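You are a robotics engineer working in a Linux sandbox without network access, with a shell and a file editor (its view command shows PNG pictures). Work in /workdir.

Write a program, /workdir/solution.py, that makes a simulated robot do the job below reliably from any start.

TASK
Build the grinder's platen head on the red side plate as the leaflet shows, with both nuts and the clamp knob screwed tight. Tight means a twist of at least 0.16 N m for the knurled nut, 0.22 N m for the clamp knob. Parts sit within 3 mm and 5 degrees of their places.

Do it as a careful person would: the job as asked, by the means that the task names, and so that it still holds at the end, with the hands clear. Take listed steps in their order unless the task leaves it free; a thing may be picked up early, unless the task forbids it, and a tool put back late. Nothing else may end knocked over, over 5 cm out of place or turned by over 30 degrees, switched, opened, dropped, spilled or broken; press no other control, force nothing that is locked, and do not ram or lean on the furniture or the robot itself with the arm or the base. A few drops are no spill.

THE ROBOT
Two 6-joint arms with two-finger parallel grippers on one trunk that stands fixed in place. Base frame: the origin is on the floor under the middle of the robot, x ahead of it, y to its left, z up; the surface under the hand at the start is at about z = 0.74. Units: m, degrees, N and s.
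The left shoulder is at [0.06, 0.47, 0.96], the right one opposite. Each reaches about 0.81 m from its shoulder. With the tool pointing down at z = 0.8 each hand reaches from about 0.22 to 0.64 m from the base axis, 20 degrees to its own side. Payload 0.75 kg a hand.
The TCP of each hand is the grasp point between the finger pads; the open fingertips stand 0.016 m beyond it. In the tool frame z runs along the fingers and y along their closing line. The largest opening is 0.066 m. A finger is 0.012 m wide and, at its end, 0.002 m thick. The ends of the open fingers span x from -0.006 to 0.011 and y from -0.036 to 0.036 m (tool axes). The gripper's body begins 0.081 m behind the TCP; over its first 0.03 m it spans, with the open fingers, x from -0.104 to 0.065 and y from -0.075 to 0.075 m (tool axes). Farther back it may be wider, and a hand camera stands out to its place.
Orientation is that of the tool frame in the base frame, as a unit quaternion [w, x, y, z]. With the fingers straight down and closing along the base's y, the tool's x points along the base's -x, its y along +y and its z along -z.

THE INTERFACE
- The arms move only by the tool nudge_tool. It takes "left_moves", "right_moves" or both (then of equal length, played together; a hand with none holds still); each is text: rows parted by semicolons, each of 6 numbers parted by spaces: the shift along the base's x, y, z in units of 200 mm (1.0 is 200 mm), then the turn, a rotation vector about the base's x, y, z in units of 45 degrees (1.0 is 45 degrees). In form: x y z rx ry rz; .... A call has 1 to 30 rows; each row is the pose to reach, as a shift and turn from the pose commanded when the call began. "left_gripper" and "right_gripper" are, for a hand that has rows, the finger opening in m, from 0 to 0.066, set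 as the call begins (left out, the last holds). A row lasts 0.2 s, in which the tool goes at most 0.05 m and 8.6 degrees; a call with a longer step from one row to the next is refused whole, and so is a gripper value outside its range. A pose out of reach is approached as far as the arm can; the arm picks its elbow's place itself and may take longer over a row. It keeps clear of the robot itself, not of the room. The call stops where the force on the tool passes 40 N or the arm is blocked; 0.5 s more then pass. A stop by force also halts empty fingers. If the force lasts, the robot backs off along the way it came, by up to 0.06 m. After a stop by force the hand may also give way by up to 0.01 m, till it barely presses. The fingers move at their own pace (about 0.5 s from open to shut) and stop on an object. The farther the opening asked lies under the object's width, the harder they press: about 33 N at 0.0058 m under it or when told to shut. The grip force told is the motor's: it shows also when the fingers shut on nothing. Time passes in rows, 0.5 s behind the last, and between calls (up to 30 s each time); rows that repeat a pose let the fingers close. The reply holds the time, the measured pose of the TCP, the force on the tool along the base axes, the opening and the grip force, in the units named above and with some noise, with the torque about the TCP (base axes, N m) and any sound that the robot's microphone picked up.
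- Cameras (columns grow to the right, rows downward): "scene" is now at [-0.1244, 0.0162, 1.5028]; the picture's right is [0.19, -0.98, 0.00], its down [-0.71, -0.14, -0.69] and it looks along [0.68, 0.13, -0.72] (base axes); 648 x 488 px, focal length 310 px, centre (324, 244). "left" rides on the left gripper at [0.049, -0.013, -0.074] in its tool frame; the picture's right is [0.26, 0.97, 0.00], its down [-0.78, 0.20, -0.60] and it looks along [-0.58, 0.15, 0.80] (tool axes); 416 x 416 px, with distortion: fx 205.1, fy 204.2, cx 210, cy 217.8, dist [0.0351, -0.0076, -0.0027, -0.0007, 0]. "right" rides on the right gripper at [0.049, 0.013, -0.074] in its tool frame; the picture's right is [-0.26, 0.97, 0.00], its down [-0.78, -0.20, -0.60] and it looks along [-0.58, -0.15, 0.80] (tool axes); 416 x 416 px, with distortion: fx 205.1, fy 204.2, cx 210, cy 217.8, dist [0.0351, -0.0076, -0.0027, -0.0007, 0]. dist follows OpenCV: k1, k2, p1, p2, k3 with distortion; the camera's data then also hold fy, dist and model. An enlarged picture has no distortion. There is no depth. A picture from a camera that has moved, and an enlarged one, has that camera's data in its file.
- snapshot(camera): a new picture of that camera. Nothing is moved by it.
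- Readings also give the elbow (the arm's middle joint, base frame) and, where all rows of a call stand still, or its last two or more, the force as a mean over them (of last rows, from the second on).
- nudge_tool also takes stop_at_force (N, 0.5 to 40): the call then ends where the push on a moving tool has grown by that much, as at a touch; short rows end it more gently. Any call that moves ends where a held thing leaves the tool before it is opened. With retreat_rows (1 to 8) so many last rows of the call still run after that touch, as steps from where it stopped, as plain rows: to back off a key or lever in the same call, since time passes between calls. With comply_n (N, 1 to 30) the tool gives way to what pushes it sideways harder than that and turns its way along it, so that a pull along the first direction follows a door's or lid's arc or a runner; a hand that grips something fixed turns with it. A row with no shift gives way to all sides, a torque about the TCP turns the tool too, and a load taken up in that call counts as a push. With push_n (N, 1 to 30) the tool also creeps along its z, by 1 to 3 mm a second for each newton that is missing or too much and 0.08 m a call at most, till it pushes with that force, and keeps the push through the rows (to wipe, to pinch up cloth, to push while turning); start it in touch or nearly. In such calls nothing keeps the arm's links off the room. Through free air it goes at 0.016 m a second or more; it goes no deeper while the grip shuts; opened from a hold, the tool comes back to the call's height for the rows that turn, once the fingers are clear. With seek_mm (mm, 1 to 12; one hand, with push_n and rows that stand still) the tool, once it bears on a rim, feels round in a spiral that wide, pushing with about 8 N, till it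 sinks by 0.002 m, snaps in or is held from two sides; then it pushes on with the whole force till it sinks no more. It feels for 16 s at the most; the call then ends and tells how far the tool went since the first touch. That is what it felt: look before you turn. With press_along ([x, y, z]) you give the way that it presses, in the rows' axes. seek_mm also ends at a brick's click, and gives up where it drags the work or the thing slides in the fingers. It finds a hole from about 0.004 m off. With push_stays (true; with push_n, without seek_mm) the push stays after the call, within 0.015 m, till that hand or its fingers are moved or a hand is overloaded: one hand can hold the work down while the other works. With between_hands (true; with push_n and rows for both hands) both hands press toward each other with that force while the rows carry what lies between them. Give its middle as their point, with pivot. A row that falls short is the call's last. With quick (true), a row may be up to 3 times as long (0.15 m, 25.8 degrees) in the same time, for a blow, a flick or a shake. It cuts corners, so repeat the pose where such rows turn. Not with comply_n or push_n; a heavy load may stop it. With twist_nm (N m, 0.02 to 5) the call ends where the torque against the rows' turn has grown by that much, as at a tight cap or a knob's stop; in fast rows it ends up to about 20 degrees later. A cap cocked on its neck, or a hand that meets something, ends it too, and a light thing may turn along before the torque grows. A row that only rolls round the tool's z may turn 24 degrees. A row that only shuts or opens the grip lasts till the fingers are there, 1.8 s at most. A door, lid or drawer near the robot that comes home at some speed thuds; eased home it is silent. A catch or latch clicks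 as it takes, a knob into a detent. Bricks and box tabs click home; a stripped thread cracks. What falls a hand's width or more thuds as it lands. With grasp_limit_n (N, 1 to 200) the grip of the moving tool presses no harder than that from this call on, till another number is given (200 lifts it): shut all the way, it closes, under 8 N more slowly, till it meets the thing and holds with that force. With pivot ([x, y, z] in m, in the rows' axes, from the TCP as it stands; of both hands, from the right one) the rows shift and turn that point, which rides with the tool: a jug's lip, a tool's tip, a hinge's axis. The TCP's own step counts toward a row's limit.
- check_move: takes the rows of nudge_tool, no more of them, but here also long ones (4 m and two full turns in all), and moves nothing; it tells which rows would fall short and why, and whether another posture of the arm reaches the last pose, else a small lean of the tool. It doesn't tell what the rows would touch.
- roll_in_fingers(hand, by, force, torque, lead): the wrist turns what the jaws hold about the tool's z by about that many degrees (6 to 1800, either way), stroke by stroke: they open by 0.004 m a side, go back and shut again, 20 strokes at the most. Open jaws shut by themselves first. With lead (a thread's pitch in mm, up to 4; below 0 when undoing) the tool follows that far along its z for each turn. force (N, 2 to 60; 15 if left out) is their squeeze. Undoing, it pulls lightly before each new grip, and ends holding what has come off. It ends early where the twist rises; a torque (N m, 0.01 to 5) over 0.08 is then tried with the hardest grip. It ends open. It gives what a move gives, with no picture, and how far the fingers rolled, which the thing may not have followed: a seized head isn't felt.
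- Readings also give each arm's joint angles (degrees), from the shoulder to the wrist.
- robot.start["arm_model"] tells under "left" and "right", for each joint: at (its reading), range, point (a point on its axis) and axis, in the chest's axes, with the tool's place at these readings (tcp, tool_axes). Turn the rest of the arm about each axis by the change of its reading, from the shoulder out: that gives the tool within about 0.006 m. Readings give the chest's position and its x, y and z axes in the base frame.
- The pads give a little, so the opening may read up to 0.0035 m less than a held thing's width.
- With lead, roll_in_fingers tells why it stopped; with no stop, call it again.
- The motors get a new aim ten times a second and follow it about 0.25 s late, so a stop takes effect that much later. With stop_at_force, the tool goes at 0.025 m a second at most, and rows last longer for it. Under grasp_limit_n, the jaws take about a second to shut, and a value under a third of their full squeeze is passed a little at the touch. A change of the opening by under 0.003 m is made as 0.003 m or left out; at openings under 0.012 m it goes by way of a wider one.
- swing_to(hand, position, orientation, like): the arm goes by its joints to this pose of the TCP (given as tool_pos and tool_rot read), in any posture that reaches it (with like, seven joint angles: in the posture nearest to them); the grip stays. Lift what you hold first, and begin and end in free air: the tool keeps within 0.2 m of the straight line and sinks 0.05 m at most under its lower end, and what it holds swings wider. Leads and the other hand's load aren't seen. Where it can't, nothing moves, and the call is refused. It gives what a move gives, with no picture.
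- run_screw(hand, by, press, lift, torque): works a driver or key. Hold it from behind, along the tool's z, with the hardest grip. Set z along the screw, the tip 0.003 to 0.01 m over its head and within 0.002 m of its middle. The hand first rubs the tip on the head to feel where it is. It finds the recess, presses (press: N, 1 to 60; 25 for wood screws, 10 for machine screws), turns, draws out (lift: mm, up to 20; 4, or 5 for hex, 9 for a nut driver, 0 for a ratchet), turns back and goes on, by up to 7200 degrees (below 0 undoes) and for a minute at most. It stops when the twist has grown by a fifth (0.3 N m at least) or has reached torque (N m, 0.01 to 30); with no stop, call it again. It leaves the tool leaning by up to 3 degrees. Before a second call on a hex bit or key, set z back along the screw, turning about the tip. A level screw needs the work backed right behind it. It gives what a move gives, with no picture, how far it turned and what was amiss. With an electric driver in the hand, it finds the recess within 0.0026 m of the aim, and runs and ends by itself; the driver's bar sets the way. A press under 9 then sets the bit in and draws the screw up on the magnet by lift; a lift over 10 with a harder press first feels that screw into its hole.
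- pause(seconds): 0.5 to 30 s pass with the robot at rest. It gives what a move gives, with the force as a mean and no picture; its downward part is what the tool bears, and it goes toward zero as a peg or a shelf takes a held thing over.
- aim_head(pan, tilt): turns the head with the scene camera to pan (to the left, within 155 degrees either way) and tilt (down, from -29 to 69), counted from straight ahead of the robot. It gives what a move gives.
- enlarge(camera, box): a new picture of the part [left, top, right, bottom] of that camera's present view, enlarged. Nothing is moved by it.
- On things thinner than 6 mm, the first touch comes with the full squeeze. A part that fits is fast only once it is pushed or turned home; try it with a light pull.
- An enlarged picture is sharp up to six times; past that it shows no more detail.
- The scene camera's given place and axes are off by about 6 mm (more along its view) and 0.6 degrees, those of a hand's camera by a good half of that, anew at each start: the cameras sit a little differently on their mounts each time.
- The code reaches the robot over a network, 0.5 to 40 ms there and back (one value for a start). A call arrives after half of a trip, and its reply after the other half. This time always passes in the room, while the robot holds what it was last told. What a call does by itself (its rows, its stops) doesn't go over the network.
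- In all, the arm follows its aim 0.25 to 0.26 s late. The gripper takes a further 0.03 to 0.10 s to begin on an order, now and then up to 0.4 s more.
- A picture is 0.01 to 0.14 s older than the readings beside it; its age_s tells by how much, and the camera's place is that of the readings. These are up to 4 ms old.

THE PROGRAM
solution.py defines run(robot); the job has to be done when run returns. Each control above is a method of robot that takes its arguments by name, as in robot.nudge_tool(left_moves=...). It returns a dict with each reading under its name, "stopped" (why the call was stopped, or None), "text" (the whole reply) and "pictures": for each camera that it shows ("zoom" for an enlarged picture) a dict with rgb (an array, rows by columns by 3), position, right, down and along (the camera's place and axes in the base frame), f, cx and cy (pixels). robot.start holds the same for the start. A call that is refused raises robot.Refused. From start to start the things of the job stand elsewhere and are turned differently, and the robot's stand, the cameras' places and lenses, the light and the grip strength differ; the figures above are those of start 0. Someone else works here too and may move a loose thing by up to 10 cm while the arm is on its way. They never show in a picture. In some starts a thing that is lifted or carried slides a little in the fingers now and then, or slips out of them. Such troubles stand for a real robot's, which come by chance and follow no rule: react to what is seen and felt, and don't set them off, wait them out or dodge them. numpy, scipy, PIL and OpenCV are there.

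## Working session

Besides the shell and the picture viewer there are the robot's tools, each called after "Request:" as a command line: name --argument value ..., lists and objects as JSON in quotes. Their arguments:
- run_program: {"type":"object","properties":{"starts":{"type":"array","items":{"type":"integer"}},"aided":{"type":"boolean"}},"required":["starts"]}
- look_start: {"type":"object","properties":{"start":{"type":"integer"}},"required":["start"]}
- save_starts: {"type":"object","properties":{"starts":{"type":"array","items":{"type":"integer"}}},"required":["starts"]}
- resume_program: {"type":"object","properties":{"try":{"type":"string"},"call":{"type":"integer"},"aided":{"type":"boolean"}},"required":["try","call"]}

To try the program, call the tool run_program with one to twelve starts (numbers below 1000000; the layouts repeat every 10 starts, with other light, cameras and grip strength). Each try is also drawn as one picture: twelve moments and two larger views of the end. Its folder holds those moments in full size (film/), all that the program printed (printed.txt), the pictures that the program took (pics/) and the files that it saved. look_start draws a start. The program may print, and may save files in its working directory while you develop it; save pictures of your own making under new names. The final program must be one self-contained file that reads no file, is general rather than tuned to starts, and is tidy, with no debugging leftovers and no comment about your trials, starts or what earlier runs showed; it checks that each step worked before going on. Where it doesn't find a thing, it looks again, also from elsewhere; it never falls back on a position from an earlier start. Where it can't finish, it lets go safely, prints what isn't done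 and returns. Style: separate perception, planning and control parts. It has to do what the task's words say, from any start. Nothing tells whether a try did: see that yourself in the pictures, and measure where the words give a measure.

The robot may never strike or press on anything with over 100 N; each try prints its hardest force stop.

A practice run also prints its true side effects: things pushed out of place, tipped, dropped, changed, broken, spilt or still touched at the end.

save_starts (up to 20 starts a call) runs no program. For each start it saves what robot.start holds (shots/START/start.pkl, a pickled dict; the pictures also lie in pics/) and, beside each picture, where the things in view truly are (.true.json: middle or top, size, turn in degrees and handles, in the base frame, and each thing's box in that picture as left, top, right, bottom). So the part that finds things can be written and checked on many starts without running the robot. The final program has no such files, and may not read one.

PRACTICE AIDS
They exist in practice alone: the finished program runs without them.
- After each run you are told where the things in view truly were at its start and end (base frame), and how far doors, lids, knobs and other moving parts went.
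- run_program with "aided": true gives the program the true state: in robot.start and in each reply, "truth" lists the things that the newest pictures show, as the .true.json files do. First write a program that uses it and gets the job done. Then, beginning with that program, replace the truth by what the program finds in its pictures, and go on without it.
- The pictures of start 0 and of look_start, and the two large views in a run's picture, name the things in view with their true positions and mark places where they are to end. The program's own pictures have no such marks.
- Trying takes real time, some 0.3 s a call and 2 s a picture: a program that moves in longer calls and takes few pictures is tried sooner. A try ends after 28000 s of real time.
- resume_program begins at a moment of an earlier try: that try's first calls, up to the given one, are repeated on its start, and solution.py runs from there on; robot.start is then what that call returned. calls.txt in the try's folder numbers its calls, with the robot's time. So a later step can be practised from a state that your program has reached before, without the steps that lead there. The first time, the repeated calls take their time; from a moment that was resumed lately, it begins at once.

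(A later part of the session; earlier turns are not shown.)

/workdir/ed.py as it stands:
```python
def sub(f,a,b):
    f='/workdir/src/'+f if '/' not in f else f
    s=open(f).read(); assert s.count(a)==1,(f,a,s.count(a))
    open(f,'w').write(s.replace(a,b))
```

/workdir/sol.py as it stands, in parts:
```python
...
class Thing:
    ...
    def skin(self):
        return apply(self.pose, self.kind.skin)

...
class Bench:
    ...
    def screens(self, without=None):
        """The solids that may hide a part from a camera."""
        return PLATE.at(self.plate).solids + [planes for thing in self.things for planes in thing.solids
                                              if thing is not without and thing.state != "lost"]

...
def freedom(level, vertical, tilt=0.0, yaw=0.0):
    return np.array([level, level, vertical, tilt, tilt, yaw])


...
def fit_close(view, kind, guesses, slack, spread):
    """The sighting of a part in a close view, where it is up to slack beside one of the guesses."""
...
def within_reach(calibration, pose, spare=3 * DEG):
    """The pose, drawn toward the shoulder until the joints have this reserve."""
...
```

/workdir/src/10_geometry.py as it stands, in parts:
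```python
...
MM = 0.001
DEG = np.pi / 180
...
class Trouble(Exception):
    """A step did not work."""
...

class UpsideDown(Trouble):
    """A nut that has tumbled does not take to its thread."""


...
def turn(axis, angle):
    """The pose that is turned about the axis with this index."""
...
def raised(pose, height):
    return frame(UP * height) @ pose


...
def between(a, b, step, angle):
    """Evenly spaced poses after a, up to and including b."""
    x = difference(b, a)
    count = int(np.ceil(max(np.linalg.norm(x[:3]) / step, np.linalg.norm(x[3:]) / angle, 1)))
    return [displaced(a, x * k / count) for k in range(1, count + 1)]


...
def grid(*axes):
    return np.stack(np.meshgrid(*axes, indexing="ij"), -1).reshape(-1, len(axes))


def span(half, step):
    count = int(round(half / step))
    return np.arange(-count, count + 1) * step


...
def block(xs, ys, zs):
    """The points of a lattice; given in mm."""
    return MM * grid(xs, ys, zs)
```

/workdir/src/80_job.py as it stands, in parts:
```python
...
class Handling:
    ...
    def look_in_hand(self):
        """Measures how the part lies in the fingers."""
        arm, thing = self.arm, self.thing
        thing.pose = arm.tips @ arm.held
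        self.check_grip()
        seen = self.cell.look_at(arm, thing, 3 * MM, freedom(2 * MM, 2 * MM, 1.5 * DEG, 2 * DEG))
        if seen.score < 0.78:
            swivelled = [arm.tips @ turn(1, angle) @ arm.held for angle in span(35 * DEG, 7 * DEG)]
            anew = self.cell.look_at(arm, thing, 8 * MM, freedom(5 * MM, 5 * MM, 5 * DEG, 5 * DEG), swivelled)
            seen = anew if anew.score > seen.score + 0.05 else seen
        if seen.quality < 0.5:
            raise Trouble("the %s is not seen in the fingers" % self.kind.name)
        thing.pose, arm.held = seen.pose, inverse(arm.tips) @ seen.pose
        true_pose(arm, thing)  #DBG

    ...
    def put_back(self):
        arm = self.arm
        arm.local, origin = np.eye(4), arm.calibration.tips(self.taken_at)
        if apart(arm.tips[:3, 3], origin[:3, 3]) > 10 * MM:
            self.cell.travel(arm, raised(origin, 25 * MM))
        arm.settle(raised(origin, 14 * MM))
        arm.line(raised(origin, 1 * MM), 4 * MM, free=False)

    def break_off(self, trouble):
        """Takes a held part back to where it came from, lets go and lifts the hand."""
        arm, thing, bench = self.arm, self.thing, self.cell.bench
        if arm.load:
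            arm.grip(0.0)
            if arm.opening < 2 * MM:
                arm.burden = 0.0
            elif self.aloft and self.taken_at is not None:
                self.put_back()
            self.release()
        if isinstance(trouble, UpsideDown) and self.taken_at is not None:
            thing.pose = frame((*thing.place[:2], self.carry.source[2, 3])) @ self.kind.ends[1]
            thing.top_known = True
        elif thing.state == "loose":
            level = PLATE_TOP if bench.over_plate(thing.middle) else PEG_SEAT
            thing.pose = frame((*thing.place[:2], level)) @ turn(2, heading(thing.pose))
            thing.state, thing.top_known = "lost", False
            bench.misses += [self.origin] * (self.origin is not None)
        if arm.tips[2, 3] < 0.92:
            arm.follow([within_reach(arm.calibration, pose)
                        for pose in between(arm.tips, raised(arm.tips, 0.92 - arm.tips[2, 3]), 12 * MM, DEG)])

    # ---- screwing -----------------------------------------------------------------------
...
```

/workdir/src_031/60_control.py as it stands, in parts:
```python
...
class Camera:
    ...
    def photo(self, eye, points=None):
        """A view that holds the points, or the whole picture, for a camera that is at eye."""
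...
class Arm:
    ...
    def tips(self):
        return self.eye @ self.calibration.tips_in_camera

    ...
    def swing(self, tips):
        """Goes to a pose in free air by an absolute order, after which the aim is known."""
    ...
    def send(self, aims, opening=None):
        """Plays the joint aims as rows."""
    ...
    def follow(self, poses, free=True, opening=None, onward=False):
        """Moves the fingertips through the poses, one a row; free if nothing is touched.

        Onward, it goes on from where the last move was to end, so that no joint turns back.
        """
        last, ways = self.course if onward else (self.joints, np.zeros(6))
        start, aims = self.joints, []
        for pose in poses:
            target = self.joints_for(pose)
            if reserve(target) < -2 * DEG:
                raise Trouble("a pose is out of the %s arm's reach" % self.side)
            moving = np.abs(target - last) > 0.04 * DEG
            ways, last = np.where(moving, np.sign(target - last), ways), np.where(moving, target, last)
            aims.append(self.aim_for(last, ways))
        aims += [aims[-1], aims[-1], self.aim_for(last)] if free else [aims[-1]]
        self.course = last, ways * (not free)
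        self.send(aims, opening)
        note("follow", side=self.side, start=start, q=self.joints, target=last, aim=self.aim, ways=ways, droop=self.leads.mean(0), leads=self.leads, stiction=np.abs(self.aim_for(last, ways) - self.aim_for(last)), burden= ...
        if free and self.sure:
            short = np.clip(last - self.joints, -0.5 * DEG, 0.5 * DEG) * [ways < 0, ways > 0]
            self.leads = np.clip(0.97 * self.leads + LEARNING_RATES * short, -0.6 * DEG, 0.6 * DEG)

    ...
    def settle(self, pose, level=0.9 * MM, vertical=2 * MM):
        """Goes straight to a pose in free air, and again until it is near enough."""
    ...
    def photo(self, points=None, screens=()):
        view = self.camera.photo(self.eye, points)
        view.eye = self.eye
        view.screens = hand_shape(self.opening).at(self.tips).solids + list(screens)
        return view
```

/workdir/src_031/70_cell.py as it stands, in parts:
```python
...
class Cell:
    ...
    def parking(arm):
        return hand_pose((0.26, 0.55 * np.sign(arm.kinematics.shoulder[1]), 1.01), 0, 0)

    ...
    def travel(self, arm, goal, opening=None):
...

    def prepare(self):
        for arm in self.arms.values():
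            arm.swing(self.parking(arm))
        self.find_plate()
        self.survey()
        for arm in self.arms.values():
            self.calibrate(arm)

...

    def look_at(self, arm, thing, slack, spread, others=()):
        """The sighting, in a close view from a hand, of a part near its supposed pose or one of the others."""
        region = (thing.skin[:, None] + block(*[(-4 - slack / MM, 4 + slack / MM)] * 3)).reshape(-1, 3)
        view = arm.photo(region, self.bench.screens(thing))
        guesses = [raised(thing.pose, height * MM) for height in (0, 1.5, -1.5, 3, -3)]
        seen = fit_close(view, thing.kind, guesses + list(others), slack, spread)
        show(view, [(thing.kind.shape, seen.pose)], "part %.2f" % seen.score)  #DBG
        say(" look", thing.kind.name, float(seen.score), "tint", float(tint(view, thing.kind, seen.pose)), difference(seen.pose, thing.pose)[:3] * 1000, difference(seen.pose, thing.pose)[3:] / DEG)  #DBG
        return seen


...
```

View /tmp/a.jpg

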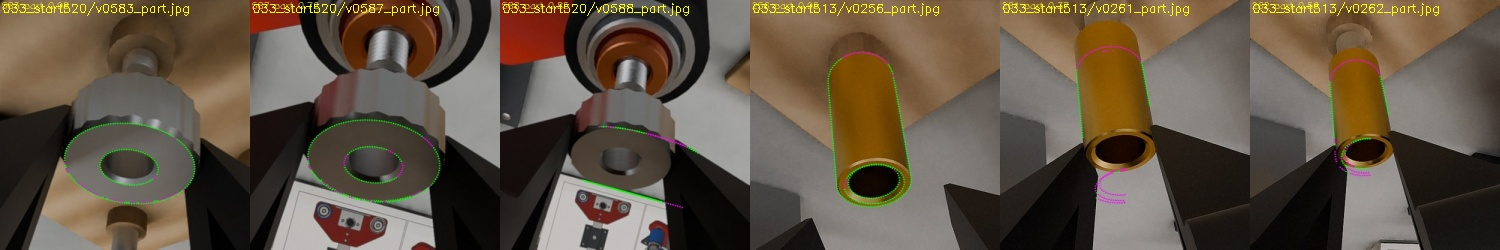

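```bash
cd /workdir && cat > /tmp/e7.py <<'EOF'
from ed import sub
sub('src/10_geometry.py','''class UpsideDown(Trouble):''','''class OutOfReach(Trouble):
    """A move was not begun, as it would take a joint to its end."""


class UpsideDown(Trouble):''')
sub('src/60_control.py','raise Trouble("a pose is out of','raise OutOfReach("a pose is out of')
sub('src/70_cell.py','''    def prepare(self):''','''    def lift_clear(self, arm):
        """Lifts a hand above everything; out of a cramped posture, by the shoulder and a swing."""
        top = raised(arm.tips, max(0.92 - arm.tips[2, 3], 5 * MM))
        try:
            arm.follow([within_reach(arm.calibration, pose) for pose in between(arm.tips, top, 12 * MM, DEG)])
        except OutOfReach:
            arm.send([arm.aim - (0, 20 * DEG, 0, 0, 0, 0)] * 3)
            arm.swing(self.parking(arm))

    def prepare(self):''')
sub('src/70_cell.py','''    def look_at(self, arm, thing, slack, spread, others=()):
        """The sighting, in a close view from a hand, of a part near its supposed pose or one of the others."""
        region = (thing.skin[:, None] + block(*[(-4 - slack / MM, 4 + slack / MM)] * 3)).reshape(-1, 3)
        view = arm.photo(region, self.bench.screens(thing))
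        guesses = [raised(thing.pose, height * MM) for height in (0, 1.5, -1.5, 3, -3)]
        seen = fit_close(view, thing.kind, guesses + list(others), slack, spread)
''','''    def look_at(self, arm, thing, slack, spread, drop=0.0):
        """The sighting, in a close view from a hand, of a part near its supposed pose or up to drop below it."""
        margin = slack + 4 * MM
        region = thing.skin[:, None] + grid((-margin, margin), (-margin, margin), (-margin - drop, margin))
        view = arm.photo(region.reshape(-1, 3), self.bench.screens(thing))
        heights = np.r_[MM * np.array([0, 1.5, -1.5, 3, -3]), -np.arange(5 * MM, drop, 2.5 * MM)]
        seen = fit_close(view, thing.kind, [raised(thing.pose, height) for height in heights], slack, spread)
''')
sub('src/80_job.py','''        if seen.score < 0.78:
            swivelled = [arm.tips @ turn(1, angle) @ arm.held for angle in span(35 * DEG, 7 * DEG)]
            anew = self.cell.look_at(arm, thing, 8 * MM, freedom(5 * MM, 5 * MM, 5 * DEG, 5 * DEG), swivelled)
            seen = anew if anew.score > seen.score + 0.05 else seen
''','''        if seen.quality < 0.78:
            slid = self.cell.look_at(arm, thing, 6 * MM, freedom(4 * MM, 4 * MM, 3 * DEG, 3 * DEG),
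                                     drop=thing.skin[:, 2].max() - arm.tips[2, 3])
            seen = slid if slid.quality > seen.quality + 0.05 else seen
''')
sub('src/80_job.py','''            elif self.aloft and self.taken_at is not None:
                self.put_back()
''','''            elif self.aloft and self.taken_at is not None:
                if isinstance(trouble, OutOfReach):
                    self.cell.lift_clear(arm)
                with suppress(OutOfReach):
                    self.put_back()
''')
sub('src/80_job.py','''        if arm.tips[2, 3] < 0.92:
            arm.follow([within_reach(arm.calibration, pose)
                        for pose in between(arm.tips, raised(arm.tips, 0.92 - arm.tips[2, 3]), 12 * MM, DEG)])
''','''        self.cell.lift_clear(arm)
''')
sub('src/80_job.py','''            self.cell.travel(arm, raised(origin, 25 * MM))
        arm.settle(raised(origin, 14 * MM))
''','''            self.cell.travel(arm, within_reach(arm.calibration, raised(origin, 25 * MM)))
        arm.settle(within_reach(arm.calibration, raised(origin, 14 * MM)))
''')
EOF
python3 /tmp/e7.py && python3 build.py && ls runs/033_start513/pics | sed -n '1,6p;60,64p' | tr '\n' ' '; grep -n "pics" *.py | head -5; grep -n "^26[0-3] " runs/033_start513/calls.txt
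```

```text
000_left.json 000_left.png 000_right.json 000_right.png 000_scene.json 000_scene.png 059_zoom.png 062_zoom.json 062_zoom.png 064_zoom.json 064_zoom.png an5.py:31:  plot(pan,'pics/fr.png')
ba1.py:7:    for i,e,c,p in pics(L):
ba2.py:5:L=load('006'); vs=[View(p) for i,e,c,p in pics(L,['plate','trayL','trayR','platen']) if e['name']=='enlarge']
col0.py:7:print(json.load(open('runs/004_start0/pics/004_zoom.json')))
col1.py:6:        v=View(pic(d+'/pics/000_'+c)); px=v.pixels(G); px=px[v.shows(px)]
260:260 427.3 s nudge_tool
261:261 427.3 s enlarge
262:262 427.5 s enlarge
263:263 429.3 s nudge_tool
```

```bash
cd /workdir && ls && wc -l src/*
```

```text
an1.py
an10.py
an11.py
an12.py
an13.py
an14.py
an15.py
an16.py
an17.py
an18.py
an19.py
an2.py
an3.py
an4.py
an5.py
an6.py
an7.py
an8.py
an9.py
ba1.py
ba2.py
build.py
col0.py
col1.py
col2.py
det0.py
det1.py
det2.py
dr0.py
dr1.py
dr2.py
ds.py
dv.py
ed.py
fing0.py
geo0.py
kin0.py
kn0.py
kn1.py
ld.py
lib0.py
lint.py
mont.py
nut0.py
pics
pl1.py
pl2.py
pl3.py
pl4.py
pl5.py
pl6.py
plat0.py
poses0.pkl
rs.py
runs
shots
sol.py
solution.py
src
src_021
src_023
src_024
src_028
src_031
start0
t1.py
t2.py
t3.py
t4.py
t5.py
vis0.py
x1.py
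x10.py
x11.py
x2.py
x3.py
x4.py
x5.py
x6.py
x7.py
x8.py
x9.py
   146 src/10_geometry.py
   272 src/20_shapes.py
   124 src/30_arm_model.py
   486 src/40_perception.py
   285 src/50_planning.py
   163 src/60_control.py
   256 src/70_cell.py
   424 src/80_job.py
    98 src/90_dbg.py
  2254 total
```

```bash
cd /workdir && cat src/70_cell.py
```

```text
# ======================================================================================
# Getting about and looking
# ======================================================================================

class Cell:
    """The robot at its bench."""

    def __init__(self, robot):
        self.robot = robot
        self.arms = {side: Arm(robot, side) for side in AXLES}
        self.scene = Camera(robot, "scene")
        self.scene_eye = None
        self.bench = None

    @staticmethod
    def parking(arm):
        return hand_pose((0.26, 0.55 * np.sign(arm.kinematics.shoulder[1]), 1.01), 0, 0)

    def park(self, but=None):
        for arm in self.arms.values():
            if arm is not but and apart(arm.tips[:3, 3], self.parking(arm)[:3, 3]) > 0.04:
                self.travel(arm, self.parking(arm))

    def travel(self, arm, goal, opening=None):
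        points = hand_points(max(arm.opening, opening or 0))
        if arm.load:
            points = np.vstack([points, apply(arm.held, arm.load.kind.skin)])
        arm.local = np.eye(4)
        if not arm.sure:
            arm.swing(within_reach(arm.calibration, raised(arm.tips, 20 * MM)))
        arm.follow(route(arm.calibration, self.bench.obstacles(arm.load), points, arm.tips, goal, arm.burden > 0),
                   opening=opening)

    def lift_clear(self, arm):
        """Lifts a hand above everything; out of a cramped posture, by the shoulder and a swing."""
        top = raised(arm.tips, max(0.92 - arm.tips[2, 3], 5 * MM))
        try:
            arm.follow([within_reach(arm.calibration, pose) for pose in between(arm.tips, top, 12 * MM, DEG)])
        except OutOfReach:
            arm.send([arm.aim - (0, 20 * DEG, 0, 0, 0, 0)] * 3)
            arm.swing(self.parking(arm))

    def prepare(self):
        for arm in self.arms.values():
            arm.swing(self.parking(arm))
        self.find_plate()
        self.survey()
        for arm in self.arms.values():
            self.calibrate(arm)

    def find_plate(self):
        for pan, tilt in ((0, 46), (25, 42), (-25, 42), (0, 58)):
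            self.robot.aim_head(pan=pan, tilt=tilt)
            wide = self.scene.photo(None)
            for place in spot_plate(wide):
                view = self.scene.photo(wide.eye, place + block((-90, 90), (-150, 150), (0, 90)))
                fit = fit_plate(view, place)
                show(view, [(PLATE, fit.pose)], "plate %.2f" % fit.quality)  #DBG
                if fit.quality > 0.7:
                    origin = view.on_level(view.pixels(fit.pose[:3, 3]), PLATE_TOP)
                    self.bench = Bench(frame(origin) @ turn(2, heading(fit.pose)))
                    self.scene_eye = self.bench.plate @ inverse(fit.pose) @ view.eye
                    say("plate", origin * 1000, heading(fit.pose) / DEG, fit.quality)  #DBG
                    return
        raise Trouble("the red plate was not found")

    def scene_view(self, middle, half):
        view = self.scene.photo(self.scene_eye, np.r_[middle, TABLE] + grid(*zip(-np.array(half), half), (0, 0.05)))
        view.eye, view.screens = self.scene_eye, self.bench.screens()
        return view

    def scene_tiles(self):
        """Overlapping views of the whole bench, each with the place in its middle."""
        self.park()
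        return [(self.scene_view(middle, (0.15, 0.18)), middle) for middle in grid((0.41, 0.64), span(0.44, 0.22))]

    def survey(self):
        """Finds the parts, their boards and the bare table with the scene camera."""
        bench = self.bench
        found = find_parts([view for view, _ in self.scene_tiles()])
        say("found", [(s.kind.name, round(float(s.score), 2), (s.pose[:2, 3] * 1000).round().astype(int).tolist()) for s in found])  #DBG
        bench.things = [Thing(sighting.kind, sighting.pose) for sighting in found]
        bench.add_boards()
        for kind, count in STOCK.items():
            behind_plate = bench.plate @ frame((0.14, 0, TABLE - PLATE_TOP))
            bench.things += [Thing(kind, behind_plate, "lost") for _ in range(count - len(bench.having("loose", kind)))]
        places = grid(np.arange(0.28, 0.46, 0.01), span(0.36, 0.01), (TABLE,))
        bench.free_spots = np.c_[places[:, :2], bare_table(self.scene_view((0.37, 0), (0.19, 0.46)), places)]

    def calibrate_fingertips(self, arm):
        arm.grip(0.045)
        view = arm.photo(apply(arm.tips, block((-15, 15), (-35, 35), (-15, 5))))
        view.eye, view.screens = inverse(arm.calibration.tips_in_camera), []
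        fit = fit_fingertips(view, arm.opening)
        show(view, [(fingertip_shape(arm.opening), fit.pose)], "tips %.2f" % fit.quality)  #DBG
        say("tips", arm.side, fit.pose[:3, 3] * 1000, fit.quality)  #DBG
        if fit.quality > 0.75:
            arm.calibration.mount = frame(-fit.pose[:3, 3]) @ arm.calibration.mount
        arm.grip(WIDEST)
        return fit.quality > 0.75

    def calibrate(self, arm):
        """Looks at the plate from several postures to learn the arm's errors."""
        self.park(but=arm)
        target = apply(self.bench.plate, 0.7 * AXLES[arm.side])
        azimuth = bearing_to(arm.calibration, target)
        fingertips, fixes = False, 0
        for aside, tilt, back, height in ((0, 5, 0.13, 0.18), (50, 0, 0.12, 0.15), (-50, 0, 0.12, 0.15),
                                          (0, 25, 0.11, 0.135), (0, -8, 0.2, 0.135), (0, 0, 0.22, 0.07),
                                          (30, 15, 0.15, 0.18), (-30, 15, 0.15, 0.14)):
            toward = azimuth + 0.4 * aside * DEG
            place = target - back * np.array([np.cos(toward), np.sin(toward), 0]) + height * UP
            pose = hand_pose(place, azimuth + aside * DEG, tilt * DEG)
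            self.travel(arm, within_reach(arm.calibration, pose))
            fingertips = fingertips or self.calibrate_fingertips(arm)
            fixes += self.fix(arm, (45, 20, 15, 12, 8)[min(fixes, 4)] * MM)
            if fixes >= 6 and fingertips:
                return
        if fixes < 4 or not fingertips:
            raise Trouble("the %s hand's camera could not be calibrated" % arm.side)

    def fix(self, arm, slack=4 * MM, close=None):
        """Corrects the arm's idea of where it is from a look at the plate."""
        plate = self.bench.plate
        if arm.load:
            arm.load.pose = arm.tips @ arm.held
        screens = [planes for thing in self.bench.having("loose") for planes in thing.solids]
        views = [arm.photo(None, screens)] + ([arm.photo(close, screens)] if close is not None else [])
        fixture = self.bench.fixture()
        for reach in (slack, 2.5 * slack):
            fit = fit_fixture(views, fixture, plate, reach)
            if fit.quality > 0.6 and fit.count > 60:
                break
        else:
            show(views[0], [(fixture, fit.pose)], "nofix %.2f" % fit.quality)  #DBG
            say("no fix", fit.quality, fit.count)  #DBG
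            return False
        show(views[0], [(fixture, fit.pose)], "fix %.2f" % fit.quality)  #DBG
        before = arm.tips  #DBG
        seen = inverse(views[0].eye) @ fit.pose
        arm.calibration.learn(arm.joints, seen, plate, fit.information)
        arm.local = plate @ inverse(seen) @ inverse(arm.calibration.camera(arm.joints))
        say(" fix", fit.quality, fit.count, difference(arm.tips, before)[:3] * 1000, difference(arm.tips, before)[3:] / DEG)  #DBG
        return True

    def look_at(self, arm, thing, slack, spread, drop=0.0):
        """The sighting, in a close view from a hand, of a part near its supposed pose or up to drop below it."""
        margin = slack + 4 * MM
        region = thing.skin[:, None] + grid((-margin, margin), (-margin, margin), (-margin - drop, margin))
        view = arm.photo(region.reshape(-1, 3), self.bench.screens(thing))
        heights = np.r_[MM * np.array([0, 1.5, -1.5, 3, -3]), -np.arange(5 * MM, drop, 2.5 * MM)]
        seen = fit_close(view, thing.kind, [raised(thing.pose, height) for height in heights], slack, spread)
        show(view, [(thing.kind.shape, seen.pose)], "part %.2f" % seen.score)  #DBG
        say(" look", thing.kind.name, float(seen.score), "tint", float(tint(view, thing.kind, seen.pose)), difference(seen.pose, thing.pose)[:3] * 1000, difference(seen.pose, thing.pose)[3:] / DEG)  #DBG
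        return seen


class Search:
    """Finds a lost part: on its pin, else with the scene camera, else with the hands' cameras."""

    def __init__(self, cell, seat):
        self.cell, self.bench, self.seat = cell, cell.bench, seat
        self.eyes = []      # where the close looks so far were taken from
        self.refuted = []   # sightings that close looks did not bear out

    def go_and_see(self, target, distance, earlier):
        """Points a hand at the target and returns its arm, or None if no hand gets a sight of it."""
        obstacles = self.bench.obstacles()
        _, pose, arm = min(((*vantage(arm.calibration, obstacles, target, distance, earlier), arm)
                            for arm in self.cell.arms.values()), key=first)
        if pose is None:
            return None
        self.cell.park(but=arm)
        self.cell.travel(arm, pose, WIDEST)
        earlier.append(arm.eye[:3, 3])
        return arm

    def view_of(self, target, distance, half, earlier):
        arm = self.go_and_see(target, distance, earlier)
        return arm and arm.photo(target + grid((-half, half), (-half, half), (0,)), self.bench.screens())

    def on_pin(self, thing):
        kind, seat = thing.kind, self.seat
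        thing.pose = raised(seat.pose, seat.entry)
        for _ in range(2):
            arm = self.go_and_see(apply(seat.pose, kind.middle), seat.entry + 40 * MM, self.eyes)
            if arm:
                self.cell.fix(arm)
                hull = apply(seat.pose, kind.skin)
                view = arm.photo(np.vstack([hull - 8 * MM, hull + 8 * MM + seat.entry * UP]), self.bench.screens())
                seen = fit_on_pin(view, kind, seat.pose, seat.entry)
                show(view, [(kind.shape, seen.pose)], "part pin %.2f" % seen.score)  #DBG
                say(" on pin", float(seen.score), difference(seen.pose, seat.pose)[:3] * 1000, lean(seen.pose) / DEG)  #DBG
                above = proud(kind, seen.pose, seat)
                if seen.score > 0.6 and above is not None:
                    done = above < SEATED and not seat.thread
                    thing.pose, thing.state = (seat.pose, "fitted") if done else (seen.pose, "loose")
                    return True
                if seen.score < 0.3:
                    break
        return False

    def confirm(self, thing, hint):
        """Takes a close look at where the part seems to be, and another from elsewhere."""
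        kind, thing.pose = thing.kind, hint.pose
        size = np.linalg.norm(kind.skin - kind.middle, axis=1).max()
        view = self.view_of(thing.middle, 55 * MM + size / 2, size + 22 * MM, self.eyes)
        if view is None:
            return False
        sightings = sight_strays(view, kind, self.bench, thing.middle, 30 * MM, 2)[:6]
        sightings = sorted(sightings + [refit_stray(view, kind, hint.pose, 12 * MM)], key=by_score, reverse=True)
        show_strays(view, sightings, "close")  #DBG
        if sightings[0].score < 0.4:
            return False
        thing.pose = sightings[0].pose
        view = self.view_of(thing.middle, 55 * MM + size / 2, size + 16 * MM, self.eyes) or view
        sightings += sight_strays(view, kind, self.bench, thing.middle, 12 * MM, 1)[:4]
        best = agreed(sightings, (sightings[0].view, view))
        show_strays(view, [best], "second")  #DBG
        thing.pose = best.pose
        true_pose(None, thing)  #DBG
        if best.score > 0.55 and not self.bench.knows(kind, best.pose):
            thing.state = "loose"
        return thing.state == "loose"

    def hints(self, kind, last):
        """Sightings of what may be the part, from ever wider looks."""
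        tiles = self.cell.scene_tiles()
        sightings = [sighting for view, middle in tiles
                     for sighting in sight_strays(view, kind, self.bench, middle, 0.2, 2)]
        if kind is PLATEN:
            sightings += [sighting for view, _ in tiles for sighting in sight_parts(view, kind, 2)]
        places = grid(np.arange(0.31, 0.72, 0.135), span(0.54, 0.18), (PEG_SEAT,))
        places = [np.r_[last[:2], PEG_SEAT], *sorted(places, key=lambda place: apart(place, last))]
        for place in [None] + places:
            if place is not None:
                view = self.view_of(place, 0.14, 0.11, [])
                sightings = sight_strays(view, kind, self.bench, place, 0.14, 3) if view else []
                show_strays(view, sightings, "wide")  #DBG
            yield from distinct(sightings, last, self.refuted)[:3 if place is None else 2]

    def find(self, thing):
        guess = thing.pose
        near_pin = apart(thing.place, self.seat.pose[:3, 3]) < 40 * MM
        if near_pin and self.on_pin(thing):
            return
        thing.pose = guess
        for hint in islice(self.hints(thing.kind, guess[:3, 3]), 10):
            say(" hint", float(hint.score), hint.pose[:3, 3] * 1000, lean(hint.pose) / DEG)  #DBG
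            if self.confirm(thing, hint):
                return
            self.refuted.append(hint)
            thing.pose = guess
        if not self.on_pin(thing):
            thing.pose = guess
            raise Missing("the %s is not found" % thing.kind.name)
```

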